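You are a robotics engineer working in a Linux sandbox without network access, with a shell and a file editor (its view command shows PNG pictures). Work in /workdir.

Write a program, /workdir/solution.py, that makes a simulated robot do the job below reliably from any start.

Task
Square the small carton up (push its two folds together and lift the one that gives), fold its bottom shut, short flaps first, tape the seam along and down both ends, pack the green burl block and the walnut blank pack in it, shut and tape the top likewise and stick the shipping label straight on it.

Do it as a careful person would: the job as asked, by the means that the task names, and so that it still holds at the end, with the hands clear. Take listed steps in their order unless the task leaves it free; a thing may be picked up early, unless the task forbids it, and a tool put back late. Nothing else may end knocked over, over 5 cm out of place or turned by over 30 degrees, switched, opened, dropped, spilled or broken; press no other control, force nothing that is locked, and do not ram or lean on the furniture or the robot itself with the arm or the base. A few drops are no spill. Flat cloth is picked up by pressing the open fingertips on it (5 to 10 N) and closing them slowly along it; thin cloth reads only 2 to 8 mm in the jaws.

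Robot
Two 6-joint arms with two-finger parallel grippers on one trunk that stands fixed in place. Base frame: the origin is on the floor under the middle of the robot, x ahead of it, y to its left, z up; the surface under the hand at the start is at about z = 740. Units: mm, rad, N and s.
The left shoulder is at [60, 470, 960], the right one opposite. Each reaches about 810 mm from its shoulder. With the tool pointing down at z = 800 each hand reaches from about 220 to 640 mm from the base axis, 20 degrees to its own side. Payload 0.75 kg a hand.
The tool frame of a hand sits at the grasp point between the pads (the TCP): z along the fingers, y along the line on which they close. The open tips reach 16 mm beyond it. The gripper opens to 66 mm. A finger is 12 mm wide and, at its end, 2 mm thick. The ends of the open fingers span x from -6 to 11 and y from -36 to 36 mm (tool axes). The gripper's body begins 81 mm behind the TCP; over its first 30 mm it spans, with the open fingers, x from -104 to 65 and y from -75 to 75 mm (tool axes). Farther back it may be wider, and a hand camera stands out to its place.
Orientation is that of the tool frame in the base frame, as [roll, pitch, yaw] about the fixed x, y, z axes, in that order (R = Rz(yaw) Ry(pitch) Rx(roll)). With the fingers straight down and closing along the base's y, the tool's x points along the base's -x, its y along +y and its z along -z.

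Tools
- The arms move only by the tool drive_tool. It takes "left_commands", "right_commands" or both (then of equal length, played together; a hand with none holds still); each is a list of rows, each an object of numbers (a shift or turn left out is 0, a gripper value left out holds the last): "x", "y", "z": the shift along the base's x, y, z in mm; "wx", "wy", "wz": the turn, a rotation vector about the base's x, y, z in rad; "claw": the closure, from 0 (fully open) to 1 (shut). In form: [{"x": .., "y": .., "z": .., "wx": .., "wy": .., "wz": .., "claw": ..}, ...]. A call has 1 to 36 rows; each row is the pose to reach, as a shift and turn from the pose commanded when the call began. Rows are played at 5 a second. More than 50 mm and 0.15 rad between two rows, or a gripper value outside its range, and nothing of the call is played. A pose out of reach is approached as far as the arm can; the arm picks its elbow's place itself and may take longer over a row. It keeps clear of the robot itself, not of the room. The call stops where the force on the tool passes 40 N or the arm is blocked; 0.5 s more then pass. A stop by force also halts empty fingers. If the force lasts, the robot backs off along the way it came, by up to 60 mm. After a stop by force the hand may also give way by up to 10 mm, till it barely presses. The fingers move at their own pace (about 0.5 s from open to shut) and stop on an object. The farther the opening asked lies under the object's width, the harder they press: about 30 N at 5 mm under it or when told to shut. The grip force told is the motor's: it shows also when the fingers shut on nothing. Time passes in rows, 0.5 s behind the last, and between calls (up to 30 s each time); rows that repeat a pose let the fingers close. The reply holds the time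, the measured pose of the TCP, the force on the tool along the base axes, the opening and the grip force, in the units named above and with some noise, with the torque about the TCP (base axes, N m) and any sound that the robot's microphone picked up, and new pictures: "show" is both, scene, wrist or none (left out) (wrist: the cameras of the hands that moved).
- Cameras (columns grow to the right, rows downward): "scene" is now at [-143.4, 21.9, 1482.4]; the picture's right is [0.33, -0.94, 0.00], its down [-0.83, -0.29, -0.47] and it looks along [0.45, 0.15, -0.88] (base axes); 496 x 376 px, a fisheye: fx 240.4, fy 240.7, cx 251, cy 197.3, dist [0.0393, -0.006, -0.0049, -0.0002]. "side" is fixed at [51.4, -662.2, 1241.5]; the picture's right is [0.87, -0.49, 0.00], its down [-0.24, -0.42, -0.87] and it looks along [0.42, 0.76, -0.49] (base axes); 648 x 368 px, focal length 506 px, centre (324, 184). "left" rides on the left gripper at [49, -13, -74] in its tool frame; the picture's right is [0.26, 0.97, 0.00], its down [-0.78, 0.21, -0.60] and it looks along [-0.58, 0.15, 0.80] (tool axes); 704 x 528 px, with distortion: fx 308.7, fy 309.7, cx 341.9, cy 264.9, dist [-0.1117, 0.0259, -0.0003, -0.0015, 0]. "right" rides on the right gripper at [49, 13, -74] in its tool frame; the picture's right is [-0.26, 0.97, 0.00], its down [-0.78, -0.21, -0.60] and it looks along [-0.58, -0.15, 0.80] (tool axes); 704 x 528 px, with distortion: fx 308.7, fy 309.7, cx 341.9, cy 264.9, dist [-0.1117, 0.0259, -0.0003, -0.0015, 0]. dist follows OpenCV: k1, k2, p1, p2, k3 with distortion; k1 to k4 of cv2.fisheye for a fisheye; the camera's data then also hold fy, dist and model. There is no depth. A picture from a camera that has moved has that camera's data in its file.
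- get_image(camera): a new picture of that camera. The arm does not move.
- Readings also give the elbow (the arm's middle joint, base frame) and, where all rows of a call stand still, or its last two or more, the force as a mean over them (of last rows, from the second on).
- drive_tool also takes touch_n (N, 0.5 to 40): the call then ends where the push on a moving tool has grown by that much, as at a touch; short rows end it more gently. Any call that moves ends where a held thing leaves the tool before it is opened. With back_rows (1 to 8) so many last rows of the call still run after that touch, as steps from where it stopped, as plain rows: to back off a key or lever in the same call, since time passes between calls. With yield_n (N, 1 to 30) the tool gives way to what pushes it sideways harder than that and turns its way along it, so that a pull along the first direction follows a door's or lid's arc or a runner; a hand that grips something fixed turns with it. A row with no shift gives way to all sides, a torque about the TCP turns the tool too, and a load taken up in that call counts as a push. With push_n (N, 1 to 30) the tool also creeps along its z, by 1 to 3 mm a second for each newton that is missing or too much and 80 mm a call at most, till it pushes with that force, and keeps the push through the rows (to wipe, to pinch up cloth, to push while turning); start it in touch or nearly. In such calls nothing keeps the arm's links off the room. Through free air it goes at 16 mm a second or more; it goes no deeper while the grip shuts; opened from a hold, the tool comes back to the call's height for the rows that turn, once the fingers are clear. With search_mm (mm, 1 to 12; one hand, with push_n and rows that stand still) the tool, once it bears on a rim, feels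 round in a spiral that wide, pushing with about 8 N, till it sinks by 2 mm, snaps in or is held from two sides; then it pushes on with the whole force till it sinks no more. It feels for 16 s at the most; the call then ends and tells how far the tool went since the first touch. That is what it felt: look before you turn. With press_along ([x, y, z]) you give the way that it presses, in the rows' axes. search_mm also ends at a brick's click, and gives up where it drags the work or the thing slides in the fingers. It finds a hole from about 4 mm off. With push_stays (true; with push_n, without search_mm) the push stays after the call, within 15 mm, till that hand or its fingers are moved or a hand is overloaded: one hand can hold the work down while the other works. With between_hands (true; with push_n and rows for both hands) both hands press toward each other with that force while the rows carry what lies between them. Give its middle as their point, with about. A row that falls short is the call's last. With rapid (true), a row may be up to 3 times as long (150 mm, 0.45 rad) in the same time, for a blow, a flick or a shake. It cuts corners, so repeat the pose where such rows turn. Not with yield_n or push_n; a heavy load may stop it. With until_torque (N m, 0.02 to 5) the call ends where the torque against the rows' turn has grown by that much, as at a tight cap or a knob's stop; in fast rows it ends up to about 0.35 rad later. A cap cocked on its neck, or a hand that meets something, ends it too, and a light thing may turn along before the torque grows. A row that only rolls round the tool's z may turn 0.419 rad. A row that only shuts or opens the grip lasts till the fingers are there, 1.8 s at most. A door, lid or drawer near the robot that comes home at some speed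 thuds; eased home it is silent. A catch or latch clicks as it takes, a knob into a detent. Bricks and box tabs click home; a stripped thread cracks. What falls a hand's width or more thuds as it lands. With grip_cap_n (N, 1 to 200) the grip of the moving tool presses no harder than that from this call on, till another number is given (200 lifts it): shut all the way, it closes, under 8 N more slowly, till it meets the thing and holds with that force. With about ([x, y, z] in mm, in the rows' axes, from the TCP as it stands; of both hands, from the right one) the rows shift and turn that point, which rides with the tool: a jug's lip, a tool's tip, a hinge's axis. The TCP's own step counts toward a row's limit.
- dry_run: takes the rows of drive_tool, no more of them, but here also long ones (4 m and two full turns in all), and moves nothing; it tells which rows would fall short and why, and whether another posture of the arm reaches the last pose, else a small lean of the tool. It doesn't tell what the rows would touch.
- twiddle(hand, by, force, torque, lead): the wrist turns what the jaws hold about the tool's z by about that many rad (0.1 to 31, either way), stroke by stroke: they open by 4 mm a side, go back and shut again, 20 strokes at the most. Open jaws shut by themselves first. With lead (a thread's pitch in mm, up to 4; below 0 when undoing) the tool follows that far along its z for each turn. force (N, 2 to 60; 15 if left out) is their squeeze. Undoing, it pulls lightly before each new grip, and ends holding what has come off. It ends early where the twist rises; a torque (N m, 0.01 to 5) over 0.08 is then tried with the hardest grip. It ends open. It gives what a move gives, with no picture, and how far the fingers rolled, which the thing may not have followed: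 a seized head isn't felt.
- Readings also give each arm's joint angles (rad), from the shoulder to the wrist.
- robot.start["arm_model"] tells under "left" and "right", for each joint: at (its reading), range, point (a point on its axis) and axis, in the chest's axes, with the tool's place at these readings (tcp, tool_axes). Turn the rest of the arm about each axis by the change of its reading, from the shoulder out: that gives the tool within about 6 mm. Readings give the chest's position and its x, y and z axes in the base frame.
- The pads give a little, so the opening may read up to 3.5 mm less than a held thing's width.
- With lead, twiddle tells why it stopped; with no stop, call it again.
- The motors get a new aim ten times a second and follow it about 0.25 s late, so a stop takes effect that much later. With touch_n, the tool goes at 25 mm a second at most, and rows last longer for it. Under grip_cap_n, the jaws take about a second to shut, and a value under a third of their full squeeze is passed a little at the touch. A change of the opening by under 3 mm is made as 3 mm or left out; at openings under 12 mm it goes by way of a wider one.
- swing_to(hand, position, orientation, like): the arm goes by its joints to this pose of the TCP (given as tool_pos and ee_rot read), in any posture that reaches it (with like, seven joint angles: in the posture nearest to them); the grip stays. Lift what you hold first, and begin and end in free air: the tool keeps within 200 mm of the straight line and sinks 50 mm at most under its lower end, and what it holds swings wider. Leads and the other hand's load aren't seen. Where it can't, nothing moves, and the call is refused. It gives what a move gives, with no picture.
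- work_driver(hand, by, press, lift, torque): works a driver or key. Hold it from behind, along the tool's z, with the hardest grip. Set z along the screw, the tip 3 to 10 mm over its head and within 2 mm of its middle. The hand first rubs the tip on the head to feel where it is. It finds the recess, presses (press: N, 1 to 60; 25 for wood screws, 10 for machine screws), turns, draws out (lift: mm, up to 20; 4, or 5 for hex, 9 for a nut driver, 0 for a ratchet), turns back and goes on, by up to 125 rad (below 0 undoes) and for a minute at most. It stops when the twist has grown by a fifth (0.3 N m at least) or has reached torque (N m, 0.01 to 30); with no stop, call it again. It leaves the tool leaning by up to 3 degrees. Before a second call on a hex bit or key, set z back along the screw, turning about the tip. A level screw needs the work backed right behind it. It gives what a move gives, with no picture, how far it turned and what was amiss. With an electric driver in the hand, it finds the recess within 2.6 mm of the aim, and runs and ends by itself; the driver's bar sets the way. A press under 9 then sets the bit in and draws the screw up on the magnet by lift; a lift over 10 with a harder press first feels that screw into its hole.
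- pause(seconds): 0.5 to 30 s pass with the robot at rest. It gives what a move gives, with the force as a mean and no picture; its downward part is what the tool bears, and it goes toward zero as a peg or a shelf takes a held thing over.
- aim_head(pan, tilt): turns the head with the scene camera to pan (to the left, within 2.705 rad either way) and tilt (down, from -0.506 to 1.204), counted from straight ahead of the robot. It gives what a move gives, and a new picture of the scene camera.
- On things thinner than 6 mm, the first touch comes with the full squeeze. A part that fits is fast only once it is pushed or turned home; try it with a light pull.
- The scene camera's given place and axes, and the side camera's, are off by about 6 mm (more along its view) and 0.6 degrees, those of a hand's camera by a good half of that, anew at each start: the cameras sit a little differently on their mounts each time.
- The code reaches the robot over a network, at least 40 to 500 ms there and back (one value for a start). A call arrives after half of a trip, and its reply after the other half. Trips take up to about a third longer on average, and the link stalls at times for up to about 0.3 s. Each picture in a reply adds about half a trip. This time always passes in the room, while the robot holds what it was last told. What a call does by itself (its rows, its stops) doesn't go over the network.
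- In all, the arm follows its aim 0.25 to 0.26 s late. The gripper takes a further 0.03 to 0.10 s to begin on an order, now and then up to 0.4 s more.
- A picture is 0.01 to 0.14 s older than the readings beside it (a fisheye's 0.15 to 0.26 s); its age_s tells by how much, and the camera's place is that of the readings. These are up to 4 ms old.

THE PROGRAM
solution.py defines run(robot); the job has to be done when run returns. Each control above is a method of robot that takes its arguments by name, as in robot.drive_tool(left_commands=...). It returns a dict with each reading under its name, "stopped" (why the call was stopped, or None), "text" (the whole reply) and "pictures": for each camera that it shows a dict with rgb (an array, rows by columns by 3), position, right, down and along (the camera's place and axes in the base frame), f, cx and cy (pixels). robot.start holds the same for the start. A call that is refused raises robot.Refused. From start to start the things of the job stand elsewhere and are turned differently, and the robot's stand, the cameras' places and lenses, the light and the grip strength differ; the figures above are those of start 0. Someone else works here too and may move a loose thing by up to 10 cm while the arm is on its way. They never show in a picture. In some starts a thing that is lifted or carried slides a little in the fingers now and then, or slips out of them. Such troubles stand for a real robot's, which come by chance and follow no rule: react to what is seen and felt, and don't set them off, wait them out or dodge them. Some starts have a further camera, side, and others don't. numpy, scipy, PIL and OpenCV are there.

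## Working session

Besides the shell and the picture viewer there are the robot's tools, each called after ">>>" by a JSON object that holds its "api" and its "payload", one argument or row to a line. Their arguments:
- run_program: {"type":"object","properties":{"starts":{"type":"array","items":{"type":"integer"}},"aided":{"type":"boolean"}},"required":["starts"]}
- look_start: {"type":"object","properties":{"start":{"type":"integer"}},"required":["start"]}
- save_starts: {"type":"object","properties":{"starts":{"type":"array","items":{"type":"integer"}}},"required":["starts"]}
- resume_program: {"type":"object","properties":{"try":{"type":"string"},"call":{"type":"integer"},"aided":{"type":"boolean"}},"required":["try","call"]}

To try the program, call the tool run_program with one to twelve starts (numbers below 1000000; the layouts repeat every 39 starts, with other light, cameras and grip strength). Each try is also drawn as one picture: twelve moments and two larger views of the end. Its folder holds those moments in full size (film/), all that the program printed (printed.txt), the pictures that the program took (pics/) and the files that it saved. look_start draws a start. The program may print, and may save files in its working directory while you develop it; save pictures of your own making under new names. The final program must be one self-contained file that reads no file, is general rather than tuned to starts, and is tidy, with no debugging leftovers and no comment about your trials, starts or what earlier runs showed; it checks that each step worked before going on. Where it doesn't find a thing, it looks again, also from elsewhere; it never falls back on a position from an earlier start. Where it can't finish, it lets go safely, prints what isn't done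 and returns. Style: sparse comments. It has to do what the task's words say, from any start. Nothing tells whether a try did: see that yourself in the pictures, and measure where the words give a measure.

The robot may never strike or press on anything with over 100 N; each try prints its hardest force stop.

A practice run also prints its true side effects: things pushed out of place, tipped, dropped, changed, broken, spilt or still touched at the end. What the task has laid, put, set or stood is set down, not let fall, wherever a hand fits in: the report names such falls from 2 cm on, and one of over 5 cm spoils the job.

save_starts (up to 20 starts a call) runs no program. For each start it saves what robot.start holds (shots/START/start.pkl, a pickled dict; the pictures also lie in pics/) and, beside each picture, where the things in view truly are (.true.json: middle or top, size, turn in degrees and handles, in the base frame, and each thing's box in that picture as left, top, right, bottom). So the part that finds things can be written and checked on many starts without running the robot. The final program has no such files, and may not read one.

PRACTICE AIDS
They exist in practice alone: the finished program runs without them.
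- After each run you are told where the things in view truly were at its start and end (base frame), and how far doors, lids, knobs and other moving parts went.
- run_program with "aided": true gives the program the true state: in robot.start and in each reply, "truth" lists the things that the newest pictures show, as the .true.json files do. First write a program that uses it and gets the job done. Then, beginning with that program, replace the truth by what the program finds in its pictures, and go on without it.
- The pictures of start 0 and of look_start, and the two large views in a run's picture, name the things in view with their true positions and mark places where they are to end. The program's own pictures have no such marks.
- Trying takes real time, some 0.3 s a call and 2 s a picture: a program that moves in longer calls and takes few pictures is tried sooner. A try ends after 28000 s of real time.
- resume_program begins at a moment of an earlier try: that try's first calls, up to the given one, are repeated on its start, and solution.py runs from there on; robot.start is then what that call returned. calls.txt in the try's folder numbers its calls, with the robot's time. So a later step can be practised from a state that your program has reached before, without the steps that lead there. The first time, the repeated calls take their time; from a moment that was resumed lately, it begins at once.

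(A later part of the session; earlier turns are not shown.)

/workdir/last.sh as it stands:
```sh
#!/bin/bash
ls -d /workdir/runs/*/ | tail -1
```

```bash
cd /workdir && sed -n 331,680p src/e_moves.py
```

```text
def straddling(B):
    toward = B[:3, :3] @ rot(Z, -20) @ -X
    axes = leaning(toward, 28, toward)
    finger = vec(0, 35 * np.sign(axes[:, 1] @ B[:3, 1]), 16)
    steps = ((30, 50, 40), (35, 50, 5), (55, 47, 0), (75, 44, 0), (90, 42, 0))
    return [tip(on_flap(B, Y, *step) - 56 * B[:3, 0], axes, finger) for step in steps]


def straddle(rig, B):
    """Hold both long flaps down with the left hand; the right one lets go."""
    L, R, way = rig.left, rig.right, straddling(B)
    rig.go(L, *L.away(0, 35 * Z + 20 * B[:3, 1], 85 * Z + 25 * B[:3, 1]))
    rig.travel({L: posture("left", *way)}, {L: 66})
    rig.go(L, *way[1:-1], speed=60)
    rig.seat({L: way[-1]}, -16 * Z)
    rig.go(R, *R.away(0, 30 * Z, 90 * Z - 110 * B[:3, 1]))


def block_grip(height, lean=28, along=-30):
    """The hand leans along the block, which it takes off its middle so that the camera fits into the carton."""
    return pose((along, 0, height + 2), leaning(X, lean, X))


def at_block(A, height, boxes, holds=((28, -30), (19, -30))):
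    grips = (A @ placed(0, 0, 0, turn) @ block_grip(height, *hold) for hold in holds for turn in (0, 180))
    paths = ([G @ pose(-125 * Z), G, shifted(G, 110 * Z - 20 * X)] for G in grips)
    return best(paths, lambda path: min(comfort({"left": path}, boxes), 0.2 + clearance(path, boxes, HULL) / 60))


def draw_block(rig, path, shift):
    L = rig.left
    rig.go(L, path[1], speed=80)
    rig.go(L, opening=0, hold=4, grip_cap_n=200)
    check_grip(L, 17, 50, "the block")
    rig.go(L, *(shifted(path[1], d) for d in (6 * Z, shift + 6 * Z, shift)), speed=60)
    rig.go(L, opening=62, hold=2)
    rig.go(L, shifted(path[0], shift))


def packing(B, floor, height):
    """The way over the left flap and down into the middle of the carton, with the block across the seam."""
    G = pose(vec(*B[:2, 3], floor), B[:3, :3] @ rot(Z, 90)) @ block_grip(height)
    top, left = (B[2, 3] + FLAP + 15 - floor) * Z, B[:3, 1]
    return [shifted(G, d) for d in (top + 120 * left, top + 15 * left, top - 60 * Z, 15 * Z, -2 * Z)]


def take_block(rig, path, height):
    L = rig.left
    rig.go(L, path[1], speed=80)
    rig.go(L, opening=0, hold=4, grip_cap_n=200)
    check_grip(L, 17, 50, "the block")
    L.carry(1.5, balls=[(*apply(inv(block_grip(height)), (x, 0, height / 2)), 28) for x in (-45, 0, 45)])
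    rig.go(L, path[2])
    hsnap(rig, 'lifted')
    check_grip(L, 17, 50, "the block")


def put_block(rig, path):
    L = rig.left
    rig.travel({L: posture("left", *path)})
    check_grip(L, 17, 50, "the block")
    rig.go(L, *path[1:-1], speed=85)
    rig.go(L, path[-1], speed=40)
    state(rig, 'down')
    if (L.read - L.goal)[2, 3] > 14:
        raise Failed("the block is caught on something")
    L.carry()
    rig.go(L, opening=62, hold=2)
    rig.go(L, *path[-2::-1])


GUN_BALLS = np.array([(39, 8, 29, 60), (125, -38, 29, 36), (-135, -17, 29, 20), (-95, -17, 29, 20), (-40, -12, 29, 35)], float)
GUN_GRIP = pose((-38, -17, 33), rot(Y, -45) @ rot(Z, 180) @ DOWN)


def turnings(A, B):
    """Ways of sliding the gun from A to B by its handle."""
    turn, root = heading(B) - heading(A), -40 if A[2, 2] > 0.5 else -90
    for lean, roll, by in product((0, -35, 30), (0, 180), (turn, turn - math.copysign(360, turn))):
        a, b = (pose(apply(T, (root - 20 * (lean > 0), -17, 29)) + 4 * Z, rot(Z, heading(T)) @ rot(Y, lean) @ rot(Z, roll) @ DOWN) for T in (A, B))
        way = [pose(a[:3, 3] + s * (b - a)[:3, 3] + 5 * Z, rot(Z, s * by) @ a[:3, :3]) for s in np.linspace(0, 1, 7)]
        yield [shifted(a, 95 * Z), a, *way, b, shifted(b, 80 * Z)]


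def rollings(A, B):
    """Ways of sliding a fallen gun into the open and of rolling it over there: from its wrong side up, or from upright down."""
    rest = inv(placed(*apply(A, 29 * Z)[:2], TABLE, heading(A))) @ A
    edge, angle = (-62, 80) if A[2, 2] < -0.5 else np.sign(rest[1, 2]) * vec(-29, 48)
    for yaw in (-30, 150, 0, 180, 30, -150):
        W = placed(B[0, 3] - 50, -470, TABLE, yaw)
        for *way, b, _ in turnings(A, W @ rest):
            roll = [W @ pose(edge * Y, rot(X, deg)) @ pose(-edge * Y) @ inv(W) @ b for deg in np.linspace(0, angle, 8)]
            yield [*way, *roll, roll[-1] @ pose(-70 * Z)]


def pullings(A, B):
    """Ways of drawing a gun whose handle is out of reach toward B under the fingertips."""
    top = apply(A, ROLL) + (54 - 29 * abs(A[2, 2])) * Z
    home, step = ((p - top) * (1, 1, 0) for p in (shoulder("right"), B[:3, 3]))
    for tilt, turn in product((15, 28, 38, 45), (0, 180, 90, -90)):
        axes = leaning(home, tilt, rot(Z, turn) @ home)
        yield [tip(top + d, axes) for d in (70 * Z, 14 * Z, 0, step * min(1, 160 / np.linalg.norm(step)))]


def gun_move(A, B, boxes):
    """What to do next with a gun at A that is to lie at B, and the hand's path for it."""
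    way = easiest("right", (turnings if A[2, 2] > 0.5 else rollings)(A, B), boxes)
    return (turn_gun, way) if comfort({"right": way}, boxes) > 0 else (pull_gun, easiest("right", pullings(A, B), boxes))


def pull_gun(rig, way):
    press_along(rig, {rig.right: way})


def turn_gun(rig, way):
    R = rig.right
    rig.go(R, way[1], opening=60, speed=80)
    rig.go(R, opening=0, hold=4, grip_cap_n=200)
    check_grip(R, 15, 32, "the tape gun")
    rig.go(R, *way[2:-1], effort=2 * Z, speed=120)
    rig.go(R, opening=50, hold=2)
    rig.go(R, way[-1])


def raising(A, G=GUN_GRIP):
    """The hand's way from the lying gun to the hanging one. The nose stays on the table while it would else sink in the jaws."""
    nose, way = apply(A, (150, -17, 0)), []
    for deg in np.linspace(0, 90, 10):
        W = pose(nose, rot(A[:3, 1], deg)) @ pose(-nose) @ A @ G
        way.append(shifted(W, ((A @ G)[:3, 3] - W[:3, 3]) * (0.7, 0.7, 0) + Z * max(deg - 55, 0) * 1.5))
    return [shifted(way[0], 80 * Z), *way, shifted(way[-1], 120 * Z)]


def parking(view, A, C):
    """A place on the bare table for the gun that now lies at A, clear of the work on the carton at C."""
    bare = ((like(view.image, WOOD, 0.12) > 0.4) & (view.hidden == 0)).astype(np.float32)
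    rim = np.vstack([ring(ball[:2], ball[3] + 12) for ball in GUN_BALLS])
    right = min(C[1, 3] - 275, -385)
    zones = [(placed(C[0, 3], 0, TABLE, 0), vec(135, -right, 99)), (C, vec(45, 320, 99))]

    def score(B):
        p = on(B, rim)
        own = outside(p, A @ pose((20, -10, 0)), vec(190, 110, 99)) < 0
        taken = np.mean(np.where(own, 0, 1 - view.sample(bare, view.project(p[None]))[0]))
        room = min(0.2 - 3 * taken, *(0.2 + outside(p, *zone).min() / 200 for zone in zones), 0.2 + (p[:, 0].min() - C[0, 3] + 110) / 200)
        return room if room < 0 else min(room, ease("right", raising(B))[0], ease("right", next(turnings(A, B)))[0])

    spots = [(x, y, yaw) for x in range(390, 601, 30) for y in range(-690, -419, 30) for yaw in range(-155, -94, 15)]
    spots.sort(key=lambda s: np.linalg.norm((vec(*s) - (450, -560, -125)) * (1, 1, 3)))
    return best((placed(x, y, TABLE, yaw) for x, y, yaw in spots), score, 0.17)


def hold_gun(arm, G):
    arm.carry(5, *apply(inv(G), [(20, 0, 29), ROLLER]), np.column_stack([apply(inv(G), GUN_BALLS[:, :3]), GUN_BALLS[:, 3]]))


def take_gun(rig, way):
    R = rig.right
    rig.go(R, way[1], opening=58, speed=80)
    rig.go(R, opening=0, hold=4, grip_cap_n=200)
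    check_grip(R, 15, 32, "the tape gun")
    R.carry(3)
    rig.go(R, *way[2:8], speed=100)
    hold_gun(R, GUN_GRIP)
    rig.go(R, *way[8:])
    check_grip(R, 15, 32, "the tape gun")


def put_gun(rig, A, G):
    R, way = rig.right, raising(A, G)
    rig.travel({R: way[-1]})
    rig.go(R, *way[-2:7:-1])
    R.carry(3)
    rig.go(R, *way[7:0:-1], speed=100)
    R.carry()
    rig.go(R, shifted(way[1], -2 * Z))
    rig.go(R, opening=50, hold=2)
    rig.go(R, way[0])


def gun_at(B, x, z, lean, y=0.0):
    """The gun's pose with its roller at x, y, z over the shut carton and its handle leaning toward the far end."""
    axes = rot(Y, lean) @ np.column_stack([-Z, X, -Y])
    return B @ pose(vec(x, y, z + CARD) - axes @ ROLLER, axes)


def taping(B, G=GUN_GRIP):
    return [gun_at(B, *p) @ G for p in ((110, 40, 10), (150, 15, 12), (152, -55, 12), (0, 12, 10), (-130, 8, -60), (-126, -58, -60), (-170, -45, -20))]


def press_roller(rig, way, force):
    """Bring the roller against a wall. The wrist's torque tells its load better than the arm's force does."""
    R, total, effort = rig.right, np.zeros(3), NO_FORCE
    lever = np.cross(R.goal[:3, :3] @ R.points[1], -way)
    free = R.moment
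    for _ in range(14):
        load = (R.moment - free) @ lever / (lever @ lever)
        note('     load %.1f at %.1f' % (load, total @ way))
        if effort.any() and abs(load - force) < 0.5:
            break
        if load > 1.6 and not effort.any():
            step, effort = -load / 0.35, way * force
        else:
            step = np.clip((force - load) / 0.35, -6, 6) if effort.any() else 5
        total += step * way
        rig.go(R, shifted(R.goal, step * way), effort=effort, speed=30)
    else:
        raise Failed("the roller didn't meet the carton")
    return total


def tape_seam(rig, B, G, sight):
    """Roll up the far wall, along the seam and down the near wall, and cut. Returns the rips heard on these three stretches.

    G is the tool's pose on the gun; sight tells where the gun is seen, if it is."""
    L, R = rig.left, rig.right
    ex, ey = B[:3, 0], B[:3, 1]
    rips = []

    def at(x, z, lean):
        return gun_at(B, x, z, lean) @ G

    def correct():
        nonlocal G
        T = sight(R.goal @ inv(G))
        G = G if T is None else inv(T) @ R.goal

    def seat(x, z, lean, effort):
        nonlocal G
        rig.seat({R: at(x, z, lean)}, effort, short=1)
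        G = inv(gun_at(B, x, z, lean)) @ R.goal

    def count():
        rips.append(sum("rip" in s for s in rig.sounds))
        rig.sounds.clear()

    rig.go(R, at(146, 18, 12), at(150, -20, 12), at(148, -58, 12), at(138, -58, 12), speed=100)
    wall = 138 + press_roller(rig, -ex, 5.2) @ ex
    gsnap(rig, 'pressed')
    rig.sounds.clear()
    rig.go(R, at(wall, -22, 12), effort=R.effort, speed=30)
    correct()
    rig.drive({R: [at(wall, -4, 12), at(wall - 2, 14, 12), at(wall - 9, 28, 12)]}, efforts={R: [-5.2 * ex, -4 * ex, -2 * ex]}, speed=30)
    gsnap(rig, 'edge')
    count()
    correct()
    rig.go(R, at(min(wall - 9, 102), 26, 12), effort=R.effort)
    seat(97, 12, 10, -7 * Z)
    gsnap(rig, 'on top')
    rig.go(R, at(10, 12, 10), effort=-7 * Z - 2 * ex, speed=50)
    correct()
    seat(5, 12, 10, -7 * Z)
    gsnap(rig, 'half')
    side = tip(apply(B, (0, 58, CARD)), tilted("left", 42, -90))
    rig.go(L, *L.away(0, 25 * Z + 10 * Y - 15 * ex))
    rig.go(L, shifted(side, 40 * Z + 25 * Y - 50 * ex), shifted(side, 15 * Z), opening=40, speed=100)
    rig.seat({L: side}, -14 * Z)
    rig.go(R, at(-80, 12, 6), effort=-7 * Z - 2 * ex, speed=50)
    seat(-85, 12, 5, -7 * Z)
    count()
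    gsnap(rig, 'near end')
    rig.drive({R: [at(-97, 12, -4), at(-108, 12, -26), at(-122, 10, -50), at(-136, 4, -60)]}, speed=30,
              efforts={R: [-7 * Z - 2 * ex] * 2 + [-4 * Z - 2 * ex, -2 * Z]})
    rig.go(R, at(-132, -12, -60), speed=30)
    seat(-126, -12, -60, 7.5 * ex)
    gsnap(rig, 'seated')
    rig.sounds.clear()
    rig.go(R, at(-126, -60, -60), effort=R.effort, speed=25)
    count()
    gsnap(rig, 'near wall')
    rig.go(R, at(-127, -56, -42), at(-135, -46, -24), effort=R.effort, speed=30, spin=0.4)
    rig.go(R, at(-168, -40, -20), speed=40)
    rig.go(R, at(-180, 45, -20), gun_at(B, -150, 70, 0, -120) @ G)
    rig.go(L, *L.away(0, 40 * Z, 110 * ey + 110 * Z))
    return rips


def behind(B):
    """A pose in which the right hand's camera looks back at the carton's far end."""
    poses = (B @ pose((110, 0, 0), rot(Z, turn)) @ pose((45, 0, 70), rot(Z, 180) @ DOWN) for turn in (-25, -45, 0, -60))
    return best(poses, lambda T: ease("right", [T])[0])


PINCH = vec(-40, 0, 0)


def label_paths(A, P, boxes):
    """The left hand's ways for drawing the label off the feeder at A and for laying it down at P, free end first."""
    def ways(turn, pitch):
        G = tip(PINCH, rot(Z, turn) @ aim(rot(Y, pitch) @ X, Y))
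        back, forth = rot(Z, turn) @ -X, rot(Z, turn) @ X
        reach = (LABEL / 2 - PINCH[:2]) @ np.abs(forth[:2])
        take = [A @ shifted(G, d) for d in (70 * back + 50 * Z, 35 * back + 14 * Z, 5 * Z, 25 * Z - 15 * X, 75 * Z - 50 * X, 130 * Z - 70 * X)]
        lay = [P @ shifted(G, reach * ((1 - math.cos(a)) * forth + math.sin(a) * Z) + up * Z)
               for a, up in zip(np.radians(pitch * vec(1, 1, 0.66, 0.33, 0)), (60, 8, 2, 2, 2))]
        return take, lay + [P @ shifted(G, d) for d in (9 * Z + 4 * back, 12 * Z + 45 * back, 70 * Z + 70 * back)]

    def score(pair):
        return min(comfort({"left": path}, boxes) for path in pair)

    return best((ways(turn, pitch) for turn in (0, -15, 15, -30, -45, -60) for pitch in (32, 40)), score, 0.12)


def take_label(rig, path):
    L = rig.left
    rig.travel({L: posture("left", *path)}, {L: 42})
    rig.go(L, *path[1:3], speed=60)
    lsnap(rig, 'at label')
    rig.go(L, opening=0, hold=5, grip_cap_n=200)
    lsnap(rig, 'pinched')
    rig.go(L, *path[3:], speed=60)
    L.carry(0.01, balls=[(0, 0, z, 40) for z in (50, 90)])
    lsnap(rig, 'lifted')


def thumb(P, x, z=0.0):
    """The right hand's fingertips side by side on the label."""
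    toward = P[:3, :3] @ rot(Z, -35) @ X
    return tip(apply(P, (x, 0, z)), aim(-Z * 0.97 + toward * -0.26, -P[:3, 0]))


def lay_label(rig, path, P):
    L, R = rig.left, rig.right
    rig.travel({L: posture("left", *path)})
    lsnap(rig, 'over')
    rig.go(L, *path[1:5], speed=40)
    lsnap(rig, 'laid')
    L.carry()
    rig.travel({R: thumb(P, 42, 70)}, {R: 44})
    rig.go(R, thumb(P, 42, 16))
    rig.seat({R: thumb(P, 42)}, -10 * Z)
    lsnap(rig, 'pinned')
    rig.go(L, path[5], opening=14, hold=3)
    rig.go(L, path[6], speed=40)
    rig.go(L, path[7])
    lsnap(rig, 'let go')
    rest(rig, L)


def press_label(rig, P):
    R = rig.right
    for x in (14, -14, -44):
        rig.go(R, R.goal, shifted(R.goal, 16 * Z), thumb(P, x, 16))
        rig.seat({R: thumb(P, x)}, -10 * Z, short=3)
    rig.go(R, *R.away(0, 60 * Z))
```

```bash
cd /workdir && for s in 8 10 13 15 17 21; do echo "#### $s"; grep -E '^==|DROP|LANDED|RECOV|_gun from|FAILED|retry|Not done|not done|  tape|  label|rips' runs/092_start$s/out.txt | cut -c1-110 | uniq -c | head -70; done
```

```text
#### 8
      1 == 0 look the table over: call 2 t=0
      1 == 1 make room: call 33 t=70
      1   turn_gun from [477 -491 740] 6 1.0 comfort 0.30
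      1 == 2 square the carton up: call 66 t=157
      1 == 3 stand it on end: call 125 t=291
      1 == 4 fold the bottom shut: call 134 t=315
      1 == 5 tape the bottom: call 164 t=403
      1   retry: the right hand lost what it held
      1   turn_gun from [432 -412 740] -153 1.0 comfort 0.30
      1   DROP 1 [438 -557 1097]
      1   LANDED [198 t470] -
      1   turn_gun from [562 -653 740] 120 1.0 comfort 0.20
      1   RECOVERED [213 t512]
      1   DROP 2 [511 -387 1112]
      1   LANDED [225 t540] -
      1   turn_gun from [658 -463 740] 137 1.0 comfort 0.11
      1   RECOVERED [236 t565]
      1   DROP 3 [436 -558 1098]
      1   LANDED [248 t591] -
      1   turn_gun from [569 -461 740] 144 1.0 comfort 0.30
      1   RECOVERED [260 t622]
      1   retry: stopped in row 12 (left hand): the force on the tool passed its limit at 40 N (the readings are from 
      1   FAILED: stopped in row 12 (left hand): the force on the tool passed its limit at 40 N (the readings are from
      1   pull_gun from [741 -382 740] 107 1.0 comfort 0.23
      1   turn_gun from [651 -430 740] 148 1.0 comfort 0.17
      1   rips [2, 3, 1]
      1   tape seam 1.00 near 1.00
      1   tape far 1.00
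      1 == 6 turn it over: call 382 t=885
      1 == 7 pack the blocks: call 399 t=933
      1 == 8 fold the top shut: call 448 t=1061
      1 == 9 tape the top: call 467 t=1121
      1   rips [2, 3, 1]
      1   tape seam 1.00 near 1.00
      1   tape far 1.00
      1 == 10 stick the label on: call 527 t=1250
      1   label [-2 0] -1.0
      1 == 11 put the tape gun back: call 558 t=1314
      1   turn_gun from [451 -574 740] -126 1.0 comfort 0.30
      1 == END t=1341 ?
#### 10
      1 == 0 look the table over: call 2 t=0
      1 == 1 make room: call 33 t=63
      1   turn_gun from [466 -495 740] -12 1.0 comfort 0.30
      1 == 2 square the carton up: call 62 t=122
      1 == 3 stand it on end: call 110 t=230
      1 == 4 fold the bottom shut: call 119 t=254
      1 == 5 tape the bottom: call 147 t=333
      1   DROP 1 [452 -620 1094]
      1   LANDED [158 t355] -
      1   turn_gun from [611 -692 740] 132 1.0 comfort 0.19
      1   RECOVERED [169 t379]
      1   DROP 2 [514 -474 1102]
      1   LANDED [181 t404] -
      1   pull_gun from [675 -511 740] 125 1.0 comfort 0.30
      1   turn_gun from [572 -545 740] 160 1.0 comfort 0.26
      1   RECOVERED [202 t442]
      1   DROP 3 [523 -430 1106]
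      1   LANDED [214 t468] -
      1   turn_gun from [621 -387 740] 135 1.0 comfort 0.14
      1   RECOVERED [225 t491]
      1   rips [2, 3, 1]
      1   tape seam 1.00 near 1.00
      1   tape far 1.00
      1 == 6 turn it over: call 293 t=619
      1 == 7 pack the blocks: call 303 t=649
      1 == 8 fold the top shut: call 350 t=751
      1 == 9 tape the top: call 369 t=809
      1   rips [1, 3, 1]
      1   tape seam 1.00 near 1.00
      1   tape far 1.00
      1 == 10 stick the label on: call 432 t=931
      5   FAILED: the label on the carton can't be seen
#### 13
      1 == 0 look the table over: call 2 t=0
      1 == 1 make room: call 33 t=61
      1   turn_gun from [494 -455 740] 13 1.0 comfort 0.30
      1 == 2 square the carton up: call 64 t=126
      1 == 3 stand it on end: call 121 t=246
      1 == 4 fold the bottom shut: call 130 t=268
      1 == 5 tape the bottom: call 158 t=345
      1   DROP 1 [422 -590 1098]
      1   LANDED [169 t366] -
      1   turn_gun from [597 -576 740] 143 1.0 comfort 0.15
      1   RECOVERED [180 t389]
      1   DROP 2 [500 -421 1109]
      1   LANDED [192 t413] -
      1   turn_gun from [657 -472 740] 141 1.0 comfort 0.16
      1   RECOVERED [203 t436]
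      1   DROP 3 [439 -558 1096]
      1   LANDED [215 t459] -
      1   turn_gun from [570 -566 740] 121 1.0 comfort 0.29
      1   RECOVERED [227 t485]
      1   rips [2, 3, 1]
      1   tape seam 1.00 near 1.00
      1   tape far 1.00
      1 == 6 turn it over: call 293 t=606
      1 == 7 pack the blocks: call 303 t=634
      1 == 8 fold the top shut: call 357 t=769
      1 == 9 tape the top: call 377 t=824
      1   rips [2, 4, 1]
      1   FAILED: the right hand lost what it held
      1   turn_gun from [409 -714 798] 171 -1.0 comfort 0.27
      1   turn_gun from [354 -584 789] 1 0.0 comfort 0.30
      1   retry: stopped in row 6 (right hand): the force on the tool passed its limit at 54 N (the readings are from 
      1   turn_gun from [348 -586 789] 0 0.0 comfort 0.30
      1   retry: stopped in row 6 (right hand): the force on the tool passed its limit at 53 N (the readings are from 
      1   turn_gun from [343 -588 789] -1 0.0 comfort 0.30
      1   retry: stopped in row 6 (right hand): the force on the tool passed its limit at 40 N (the readings are from 
      1   turn_gun from [343 -588 789] -1 0.0 comfort 0.30
      1   retry: stopped in row 6 (right hand): the force on the tool passed its limit at 58 N (the readings are from 
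      1   turn_gun from [344 -590 789] 1 0.0 comfort 0.30
      1   retry: stopped in row 6 (right hand): the force on the tool passed its limit at 60 N (the readings are from 
      1   turn_gun from [353 -593 789] 3 0.0 comfort 0.30
      1   retry: stopped in row 6 (right hand): the force on the tool passed its limit at 54 N (the readings are from 
      1   turn_gun from [365 -596 789] 5 0.0 comfort 0.30
      1   retry: stopped in row 6 (right hand): the force on the tool passed its limit at 60 N (the readings are from 
      1   turn_gun from [385 -601 789] 9 0.0 comfort 0.30
      2   retry: stopped in row 6 (right hand): the force on the tool passed its limit at 50 N (the readings are from 
      1   turn_gun from [379 -603 789] 8 0.0 comfort 0.30
      1   retry: stopped in row 6 (right hand): the force on the tool passed its limit at 53 N (the readings are from 
      1   turn_gun from [396 -606 789] 11 0.0 comfort 0.30
      1   retry: stopped in row 6 (right hand): the force on the tool passed its limit at 40 N (the readings are from 
      1   turn_gun from [396 -606 789] 11 0.0 comfort 0.30
      1   retry: stopped in row 6 (right hand): the force on the tool passed its limit at 51 N (the readings are from 
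      1   turn_gun from [392 -608 789] 11 0.0 comfort 0.30
      2   retry: stopped in row 6 (right hand): the force on the tool passed its limit at 51 N (the readings are from 
      1   turn_gun from [385 -609 789] 11 0.0 comfort 0.30
      1   retry: stopped in row 6 (right hand): the force on the tool passed its limit at 53 N (the readings are from 
      1   turn_gun from [401 -614 789] 14 0.0 comfort 0.30
      1   retry: stopped in row 6 (right hand): the force on the tool passed its limit at 40 N (the readings are from 
      1   turn_gun from [404 -614 789] 14 0.0 comfort 0.30
      1   retry: stopped in row 6 (right hand): the force on the tool passed its limit at 50 N (the readings are from 
      1   turn_gun from [397 -617 789] 14 0.0 comfort 0.30
      2   retry: stopped in row 6 (right hand): the force on the tool passed its limit at 52 N (the readings are from 
      1   turn_gun from [394 -619 789] 15 0.0 comfort 0.30
      1   retry: stopped in row 6 (right hand): the force on the tool passed its limit at 50 N (the readings are from 
      1   turn_gun from [391 -621 789] 15 0.0 comfort 0.30
      1   retry: stopped in row 6 (right hand): the force on the tool passed its limit at 55 N (the readings are from 
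      1   turn_gun from [389 -625 789] 15 0.0 comfort 0.30
      1   retry: stopped in row 6 (right hand): the force on the tool passed its limit at 56 N (the readings are from 
      1   turn_gun from [398 -627 789] 18 0.0 comfort 0.30
      2   retry: stopped in row 6 (right hand): the force on the tool passed its limit at 53 N (the readings are from 
      1   FAILED: stopped in row 6 (right hand): the force on the tool passed its limit at 53 N (the readings are from
#### 15
      1 == 0 look the table over: call 2 t=0
      1 == 1 make room: call 33 t=63
      1   turn_gun from [473 -483 740] 19 1.0 comfort 0.30
      1 == 2 square the carton up: call 62 t=119
      1 == 3 stand it on end: call 110 t=222
      1 == 4 fold the bottom shut: call 119 t=245
      1 == 5 tape the bottom: call 147 t=324
      1   DROP 1 [463 -533 1101]
      1   LANDED [159 t346] -
      1   turn_gun from [664 -611 740] 148 1.0 comfort 0.09
      1   RECOVERED [170 t368]
      1   DROP 2 [438 -559 1098]
      1   LANDED [182 t392] -
      1   turn_gun from [580 -562 740] 147 1.0 comfort 0.22
      1   RECOVERED [194 t421]
      1   DROP 3 [506 -422 1110]
      1   LANDED [206 t446] -
      1   pull_gun from [720 -483 740] 155 1.0 comfort 0.30
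      1   turn_gun from [573 -545 740] 155 1.0 comfort 0.27
      1   RECOVERED [226 t482]
      1   rips [2, 3, 1]
      1   tape seam 1.00 near 1.00
      1   tape far 1.00
      1 == 6 turn it over: call 290 t=603
      1 == 7 pack the blocks: call 300 t=632
      1 == 8 fold the top shut: call 353 t=765
      1 == 9 tape the top: call 372 t=821
      1   rips [2, 2, 1]
      1   tape seam 1.00 near 1.00
      1   tape far 1.00
      1 == 10 stick the label on: call 438 t=944
      1   label [-7 -3] -4.5
      1 == 11 put the tape gun back: call 471 t=1019
      1   turn_gun from [457 -565 740] -125 1.0 comfort 0.30
      1 == END t=1043 ?
#### 17
      1 == 0 look the table over: call 2 t=0
      1 == 1 make room: call 33 t=75
      1   turn_gun from [562 -572 740] 18 1.0 comfort 0.30
      1 == 2 square the carton up: call 62 t=144
      1 == 3 stand it on end: call 119 t=287
      1 == 4 fold the bottom shut: call 128 t=314
      1 == 5 tape the bottom: call 156 t=405
      1   DROP 1 [476 -501 1104]
      1   LANDED [168 t432] -
      1   turn_gun from [630 -599 740] 116 1.0 comfort 0.09
      1   RECOVERED [179 t457]
      1   DROP 2 [460 -524 1101]
      1   LANDED [191 t485] -
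      1   turn_gun from [612 -601 740] 118 1.0 comfort 0.07
      1   RECOVERED [202 t512]
      1   DROP 3 [504 -421 1110]
      1   LANDED [214 t542] -
      1   turn_gun from [667 -465 740] 132 1.0 comfort 0.07
      1   RECOVERED [225 t567]
      1   rips [2, 3, 1]
      1   tape seam 0.71 near 1.00
      1   FAILED: the tape doesn't cover the seam and both ends
      1   tape seam 0.71 near 1.00
      1   rips [2, 3, 1]
      1   FAILED: the right hand lost what it held
      1   turn_gun from [550 -485 789] -138 0.0 comfort 0.30
      1   retry: stopped in row 6 (right hand): the force on the tool passed its limit at 44 N (the readings are from 
      1   turn_gun from [562 -485 789] -138 0.0 comfort 0.30
      1   retry: stopped in row 6 (right hand): the force on the tool passed its limit at 47 N (the readings are from 
      1   turn_gun from [574 -489 789] -138 0.0 comfort 0.30
      1   retry: stopped in row 6 (right hand): the force on the tool passed its limit at 41 N (the readings are from 
      1   turn_gun from [585 -487 789] -138 0.0 comfort 0.26
      1   retry: stopped in row 5 (right hand): the force on the tool passed its limit at 40 N (the readings are from 
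      1   tape seam 1.00 near 1.00
      1   tape far 1.00
      1 == 6 turn it over: call 397 t=984
      1 == 7 pack the blocks: call 415 t=1036
      1 == 8 fold the top shut: call 465 t=1164
      1 == 9 tape the top: call 484 t=1227
      1   turn_gun from [585 -486 789] -138 0.0 comfort 0.27
      1   retry: stopped in row 6 (right hand): the force on the tool passed its limit at 41 N (the readings are from 
      1   turn_gun from [597 -488 789] -138 0.0 comfort 0.22
      1   retry: stopped in row 6 (right hand): the force on the tool passed its limit at 40 N (the readings are from 
      1   turn_gun from [608 -487 789] -139 0.0 comfort 0.18
      1   retry: stopped in row 6 (right hand): the force on the tool passed its limit at 40 N (the readings are from 
      1   turn_gun from [619 -488 789] -139 0.0 comfort 0.12
      2   retry: stopped in row 2 (right hand): the force on the tool passed its limit at 42 N (the readings are from 
      1   turn_gun from [632 -490 789] -139 0.0 comfort 0.04
      1   retry: stopped in row 5 (right hand): the force on the tool passed its limit at 40 N (the readings are from 
      1   turn_gun from [634 -489 789] -139 0.0 comfort 0.03
      1   retry: stopped in row 6 (right hand): the force on the tool passed its limit at 41 N (the readings are from 
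      1   retry: the tape gun can't be seen
      1   pull_gun from [644 -491 789] -138 0.0 comfort 0.30
      1   turn_gun from [520 -433 740] -103 1.0 comfort 0.30
      1   rips [2, 3, 1]
      1   tape seam 1.00 near 1.00
      1   tape far 1.00
      1 == 10 stick the label on: call 630 t=1588
      1   label [-4 -5] -0.1
      1 == 11 put the tape gun back: call 661 t=1656
      1   turn_gun from [451 -571 740] -126 1.0 comfort 0.30
      1 == END t=1685 ?
#### 21
      1 == 0 look the table over: call 2 t=0
      1 == 1 make room: call 33 t=61
      1   turn_gun from [532 -479 740] 15 1.0 comfort 0.30
      1 == 2 square the carton up: call 47 t=85
      1 == 3 stand it on end: call 106 t=210
      1 == 4 fold the bottom shut: call 115 t=232
      1 == 5 tape the bottom: call 142 t=309
      1   DROP 1 [511 -507 1100]
      1   LANDED [154 t331] -
      1   turn_gun from [673 -567 740] 142 1.0 comfort 0.06
      1   RECOVERED [165 t353]
      1   DROP 2 [533 -377 1111]
      1   LANDED [177 t378] [599 -271 769] y155 t0
      2   FAILED: the tape gun can't be seen
      4   retry: the tape gun can't be seen
      1   FAILED: the tape gun can't be seen
      1   turn_gun from [605 -273 740] 156 1.0 comfort 0.12
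      1   rips [2, 3, 1]
      1   tape seam 1.00 near 1.00
      1   tape far 1.00
      1 == 6 turn it over: call 340 t=698
      1 == 7 pack the blocks: call 357 t=743
      1 == 8 fold the top shut: call 405 t=847
      1 == 9 tape the top: call 423 t=901
      1   rips [2, 4, 1]
      1   tape seam 1.00 near 1.00
      1   tape far 1.00
      1 == 10 stick the label on: call 485 t=1015
      1   label [-5 4] 1.7
      1 == 11 put the tape gun back: call 516 t=1072
      1   turn_gun from [484 -605 740] -126 1.0 comfort 0.30
      1 == END t=1101 ?
```

```bash
cd /workdir && cat lt.py; python3 lt.py 186 200 092_start1 "red tape gun" | cut -c1-220; grep -n "GUN\b\|ROLL\b\|^ROLL\|GUN_RESTS\|def gun_model" -A0 src/*.py | head -20
```

```text
import pickle,sys,subprocess,numpy as np
d=subprocess.getoutput('./last.sh') if len(sys.argv)<4 else subprocess.getoutput('ls -d runs/%s*'%sys.argv[3])
names=sys.argv[4:] or ['small carton','small carton left wall']
f=lambda a:str(np.round(a).astype(int).tolist()).replace(',','')
for e in pickle.load(open(d+'/log.pkl','rb')):
    r=e['reply']
    if int(sys.argv[1])<=e['n']<=int(sys.argv[2]) and e['name']!='get_image':
        T={t['name']:t for t in r.get('truth',[])}
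        s=' '.join('%s %s'%(f(T[n]['centre']),T[n].get('now') if T[n].get('now') is not None else 'y%s t%s'%(T[n].get('yaw'),T[n].get('tilt'))) for n in names if n in T)
        print(e['n'],e['name'][:3],'L',f(r['left_tool_pos']),f(r['left_contact_force']),'R',f(r['right_tool_pos']),f(r['right_contact_force']),'g%d'%r['right_finger_gap'],s,(r.get('stopped') or '')[11:30])
src/d2_eyes.py:7:ROLL, ROLLER, ROLLER_R = vec(39, 8, 29), vec(141.5, -50.5, 29), 12.0
--
src/d2_eyes.py:77:def gun_model():
--
src/d2_eyes.py:79:        roll, hub = [circle(T, ROLL + z * Z, 54, 12) for z in (-24, 24)], circle(T, ROLL + 25 * Z, 38, 10)
--
src/d2_eyes.py:81:        solids = [(T @ pose(ROLL, rot(Z, t)), vec(49, 19, 23)) for t in (0, 45, 90, 135)] + [(T @ pose((-87, -17, 29)), vec(65, 10, 11))]
--
src/d2_eyes.py:155:GUN_RESTS = [pose(z * Z, rot(Y, -pitch) @ rot(X, roll)) @ pose(-29 * Z)
--
src/d2_eyes.py:157:HANDLE, REEL = prism(grid((-150, -25), (-25, -9)), 18, 41), prism(ring(ROLL[:2], 53), 7, 52)
--
src/d2_eyes.py:160:HUBS = [prism(ring(ROLL[:2], 36), z) for z in (4, 54)]
--
src/d2_eyes.py:205:    for rest in GUN_RESTS if score > 0.08 else ():
--
src/d2_eyes.py:273:        edges = np.vstack([drum(W, ROLL, 54, eye, 8), drum(W, ROLLER, ROLLER_R, eye, 3), *(pieces(*apply(W, [(78, -32, z), (130, -58, z)]), 3) for z in (5, 53))])
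src/d2_eyes.py:274:        return edges, np.ones(len(edges)), solid + [(W @ pose(ROLL), vec(38, 38, 22)), (W @ pose((104, -42, 29), rot(Z, -27)), vec(36, 1, 22))]
--
src/e_moves.py:429:    top = apply(A, ROLL) + (54 - 29 * abs(A[2, 2])) * ZTraceback (most recent call last):
  File "/workdir/lt.py", line 5, in <module>
    for e in pickle.load(open(d+'/log.pkl','rb')):
                         ~~~~^^^^^^^^^^^^^^^^^^^
FileNotFoundError: [Errno 2] No such file or directory: 'runs/092_start1\nruns/092_start10\nruns/092_start13\nruns/092_start15\nruns/092_start17\nruns/092_start19/log.pkl'
```

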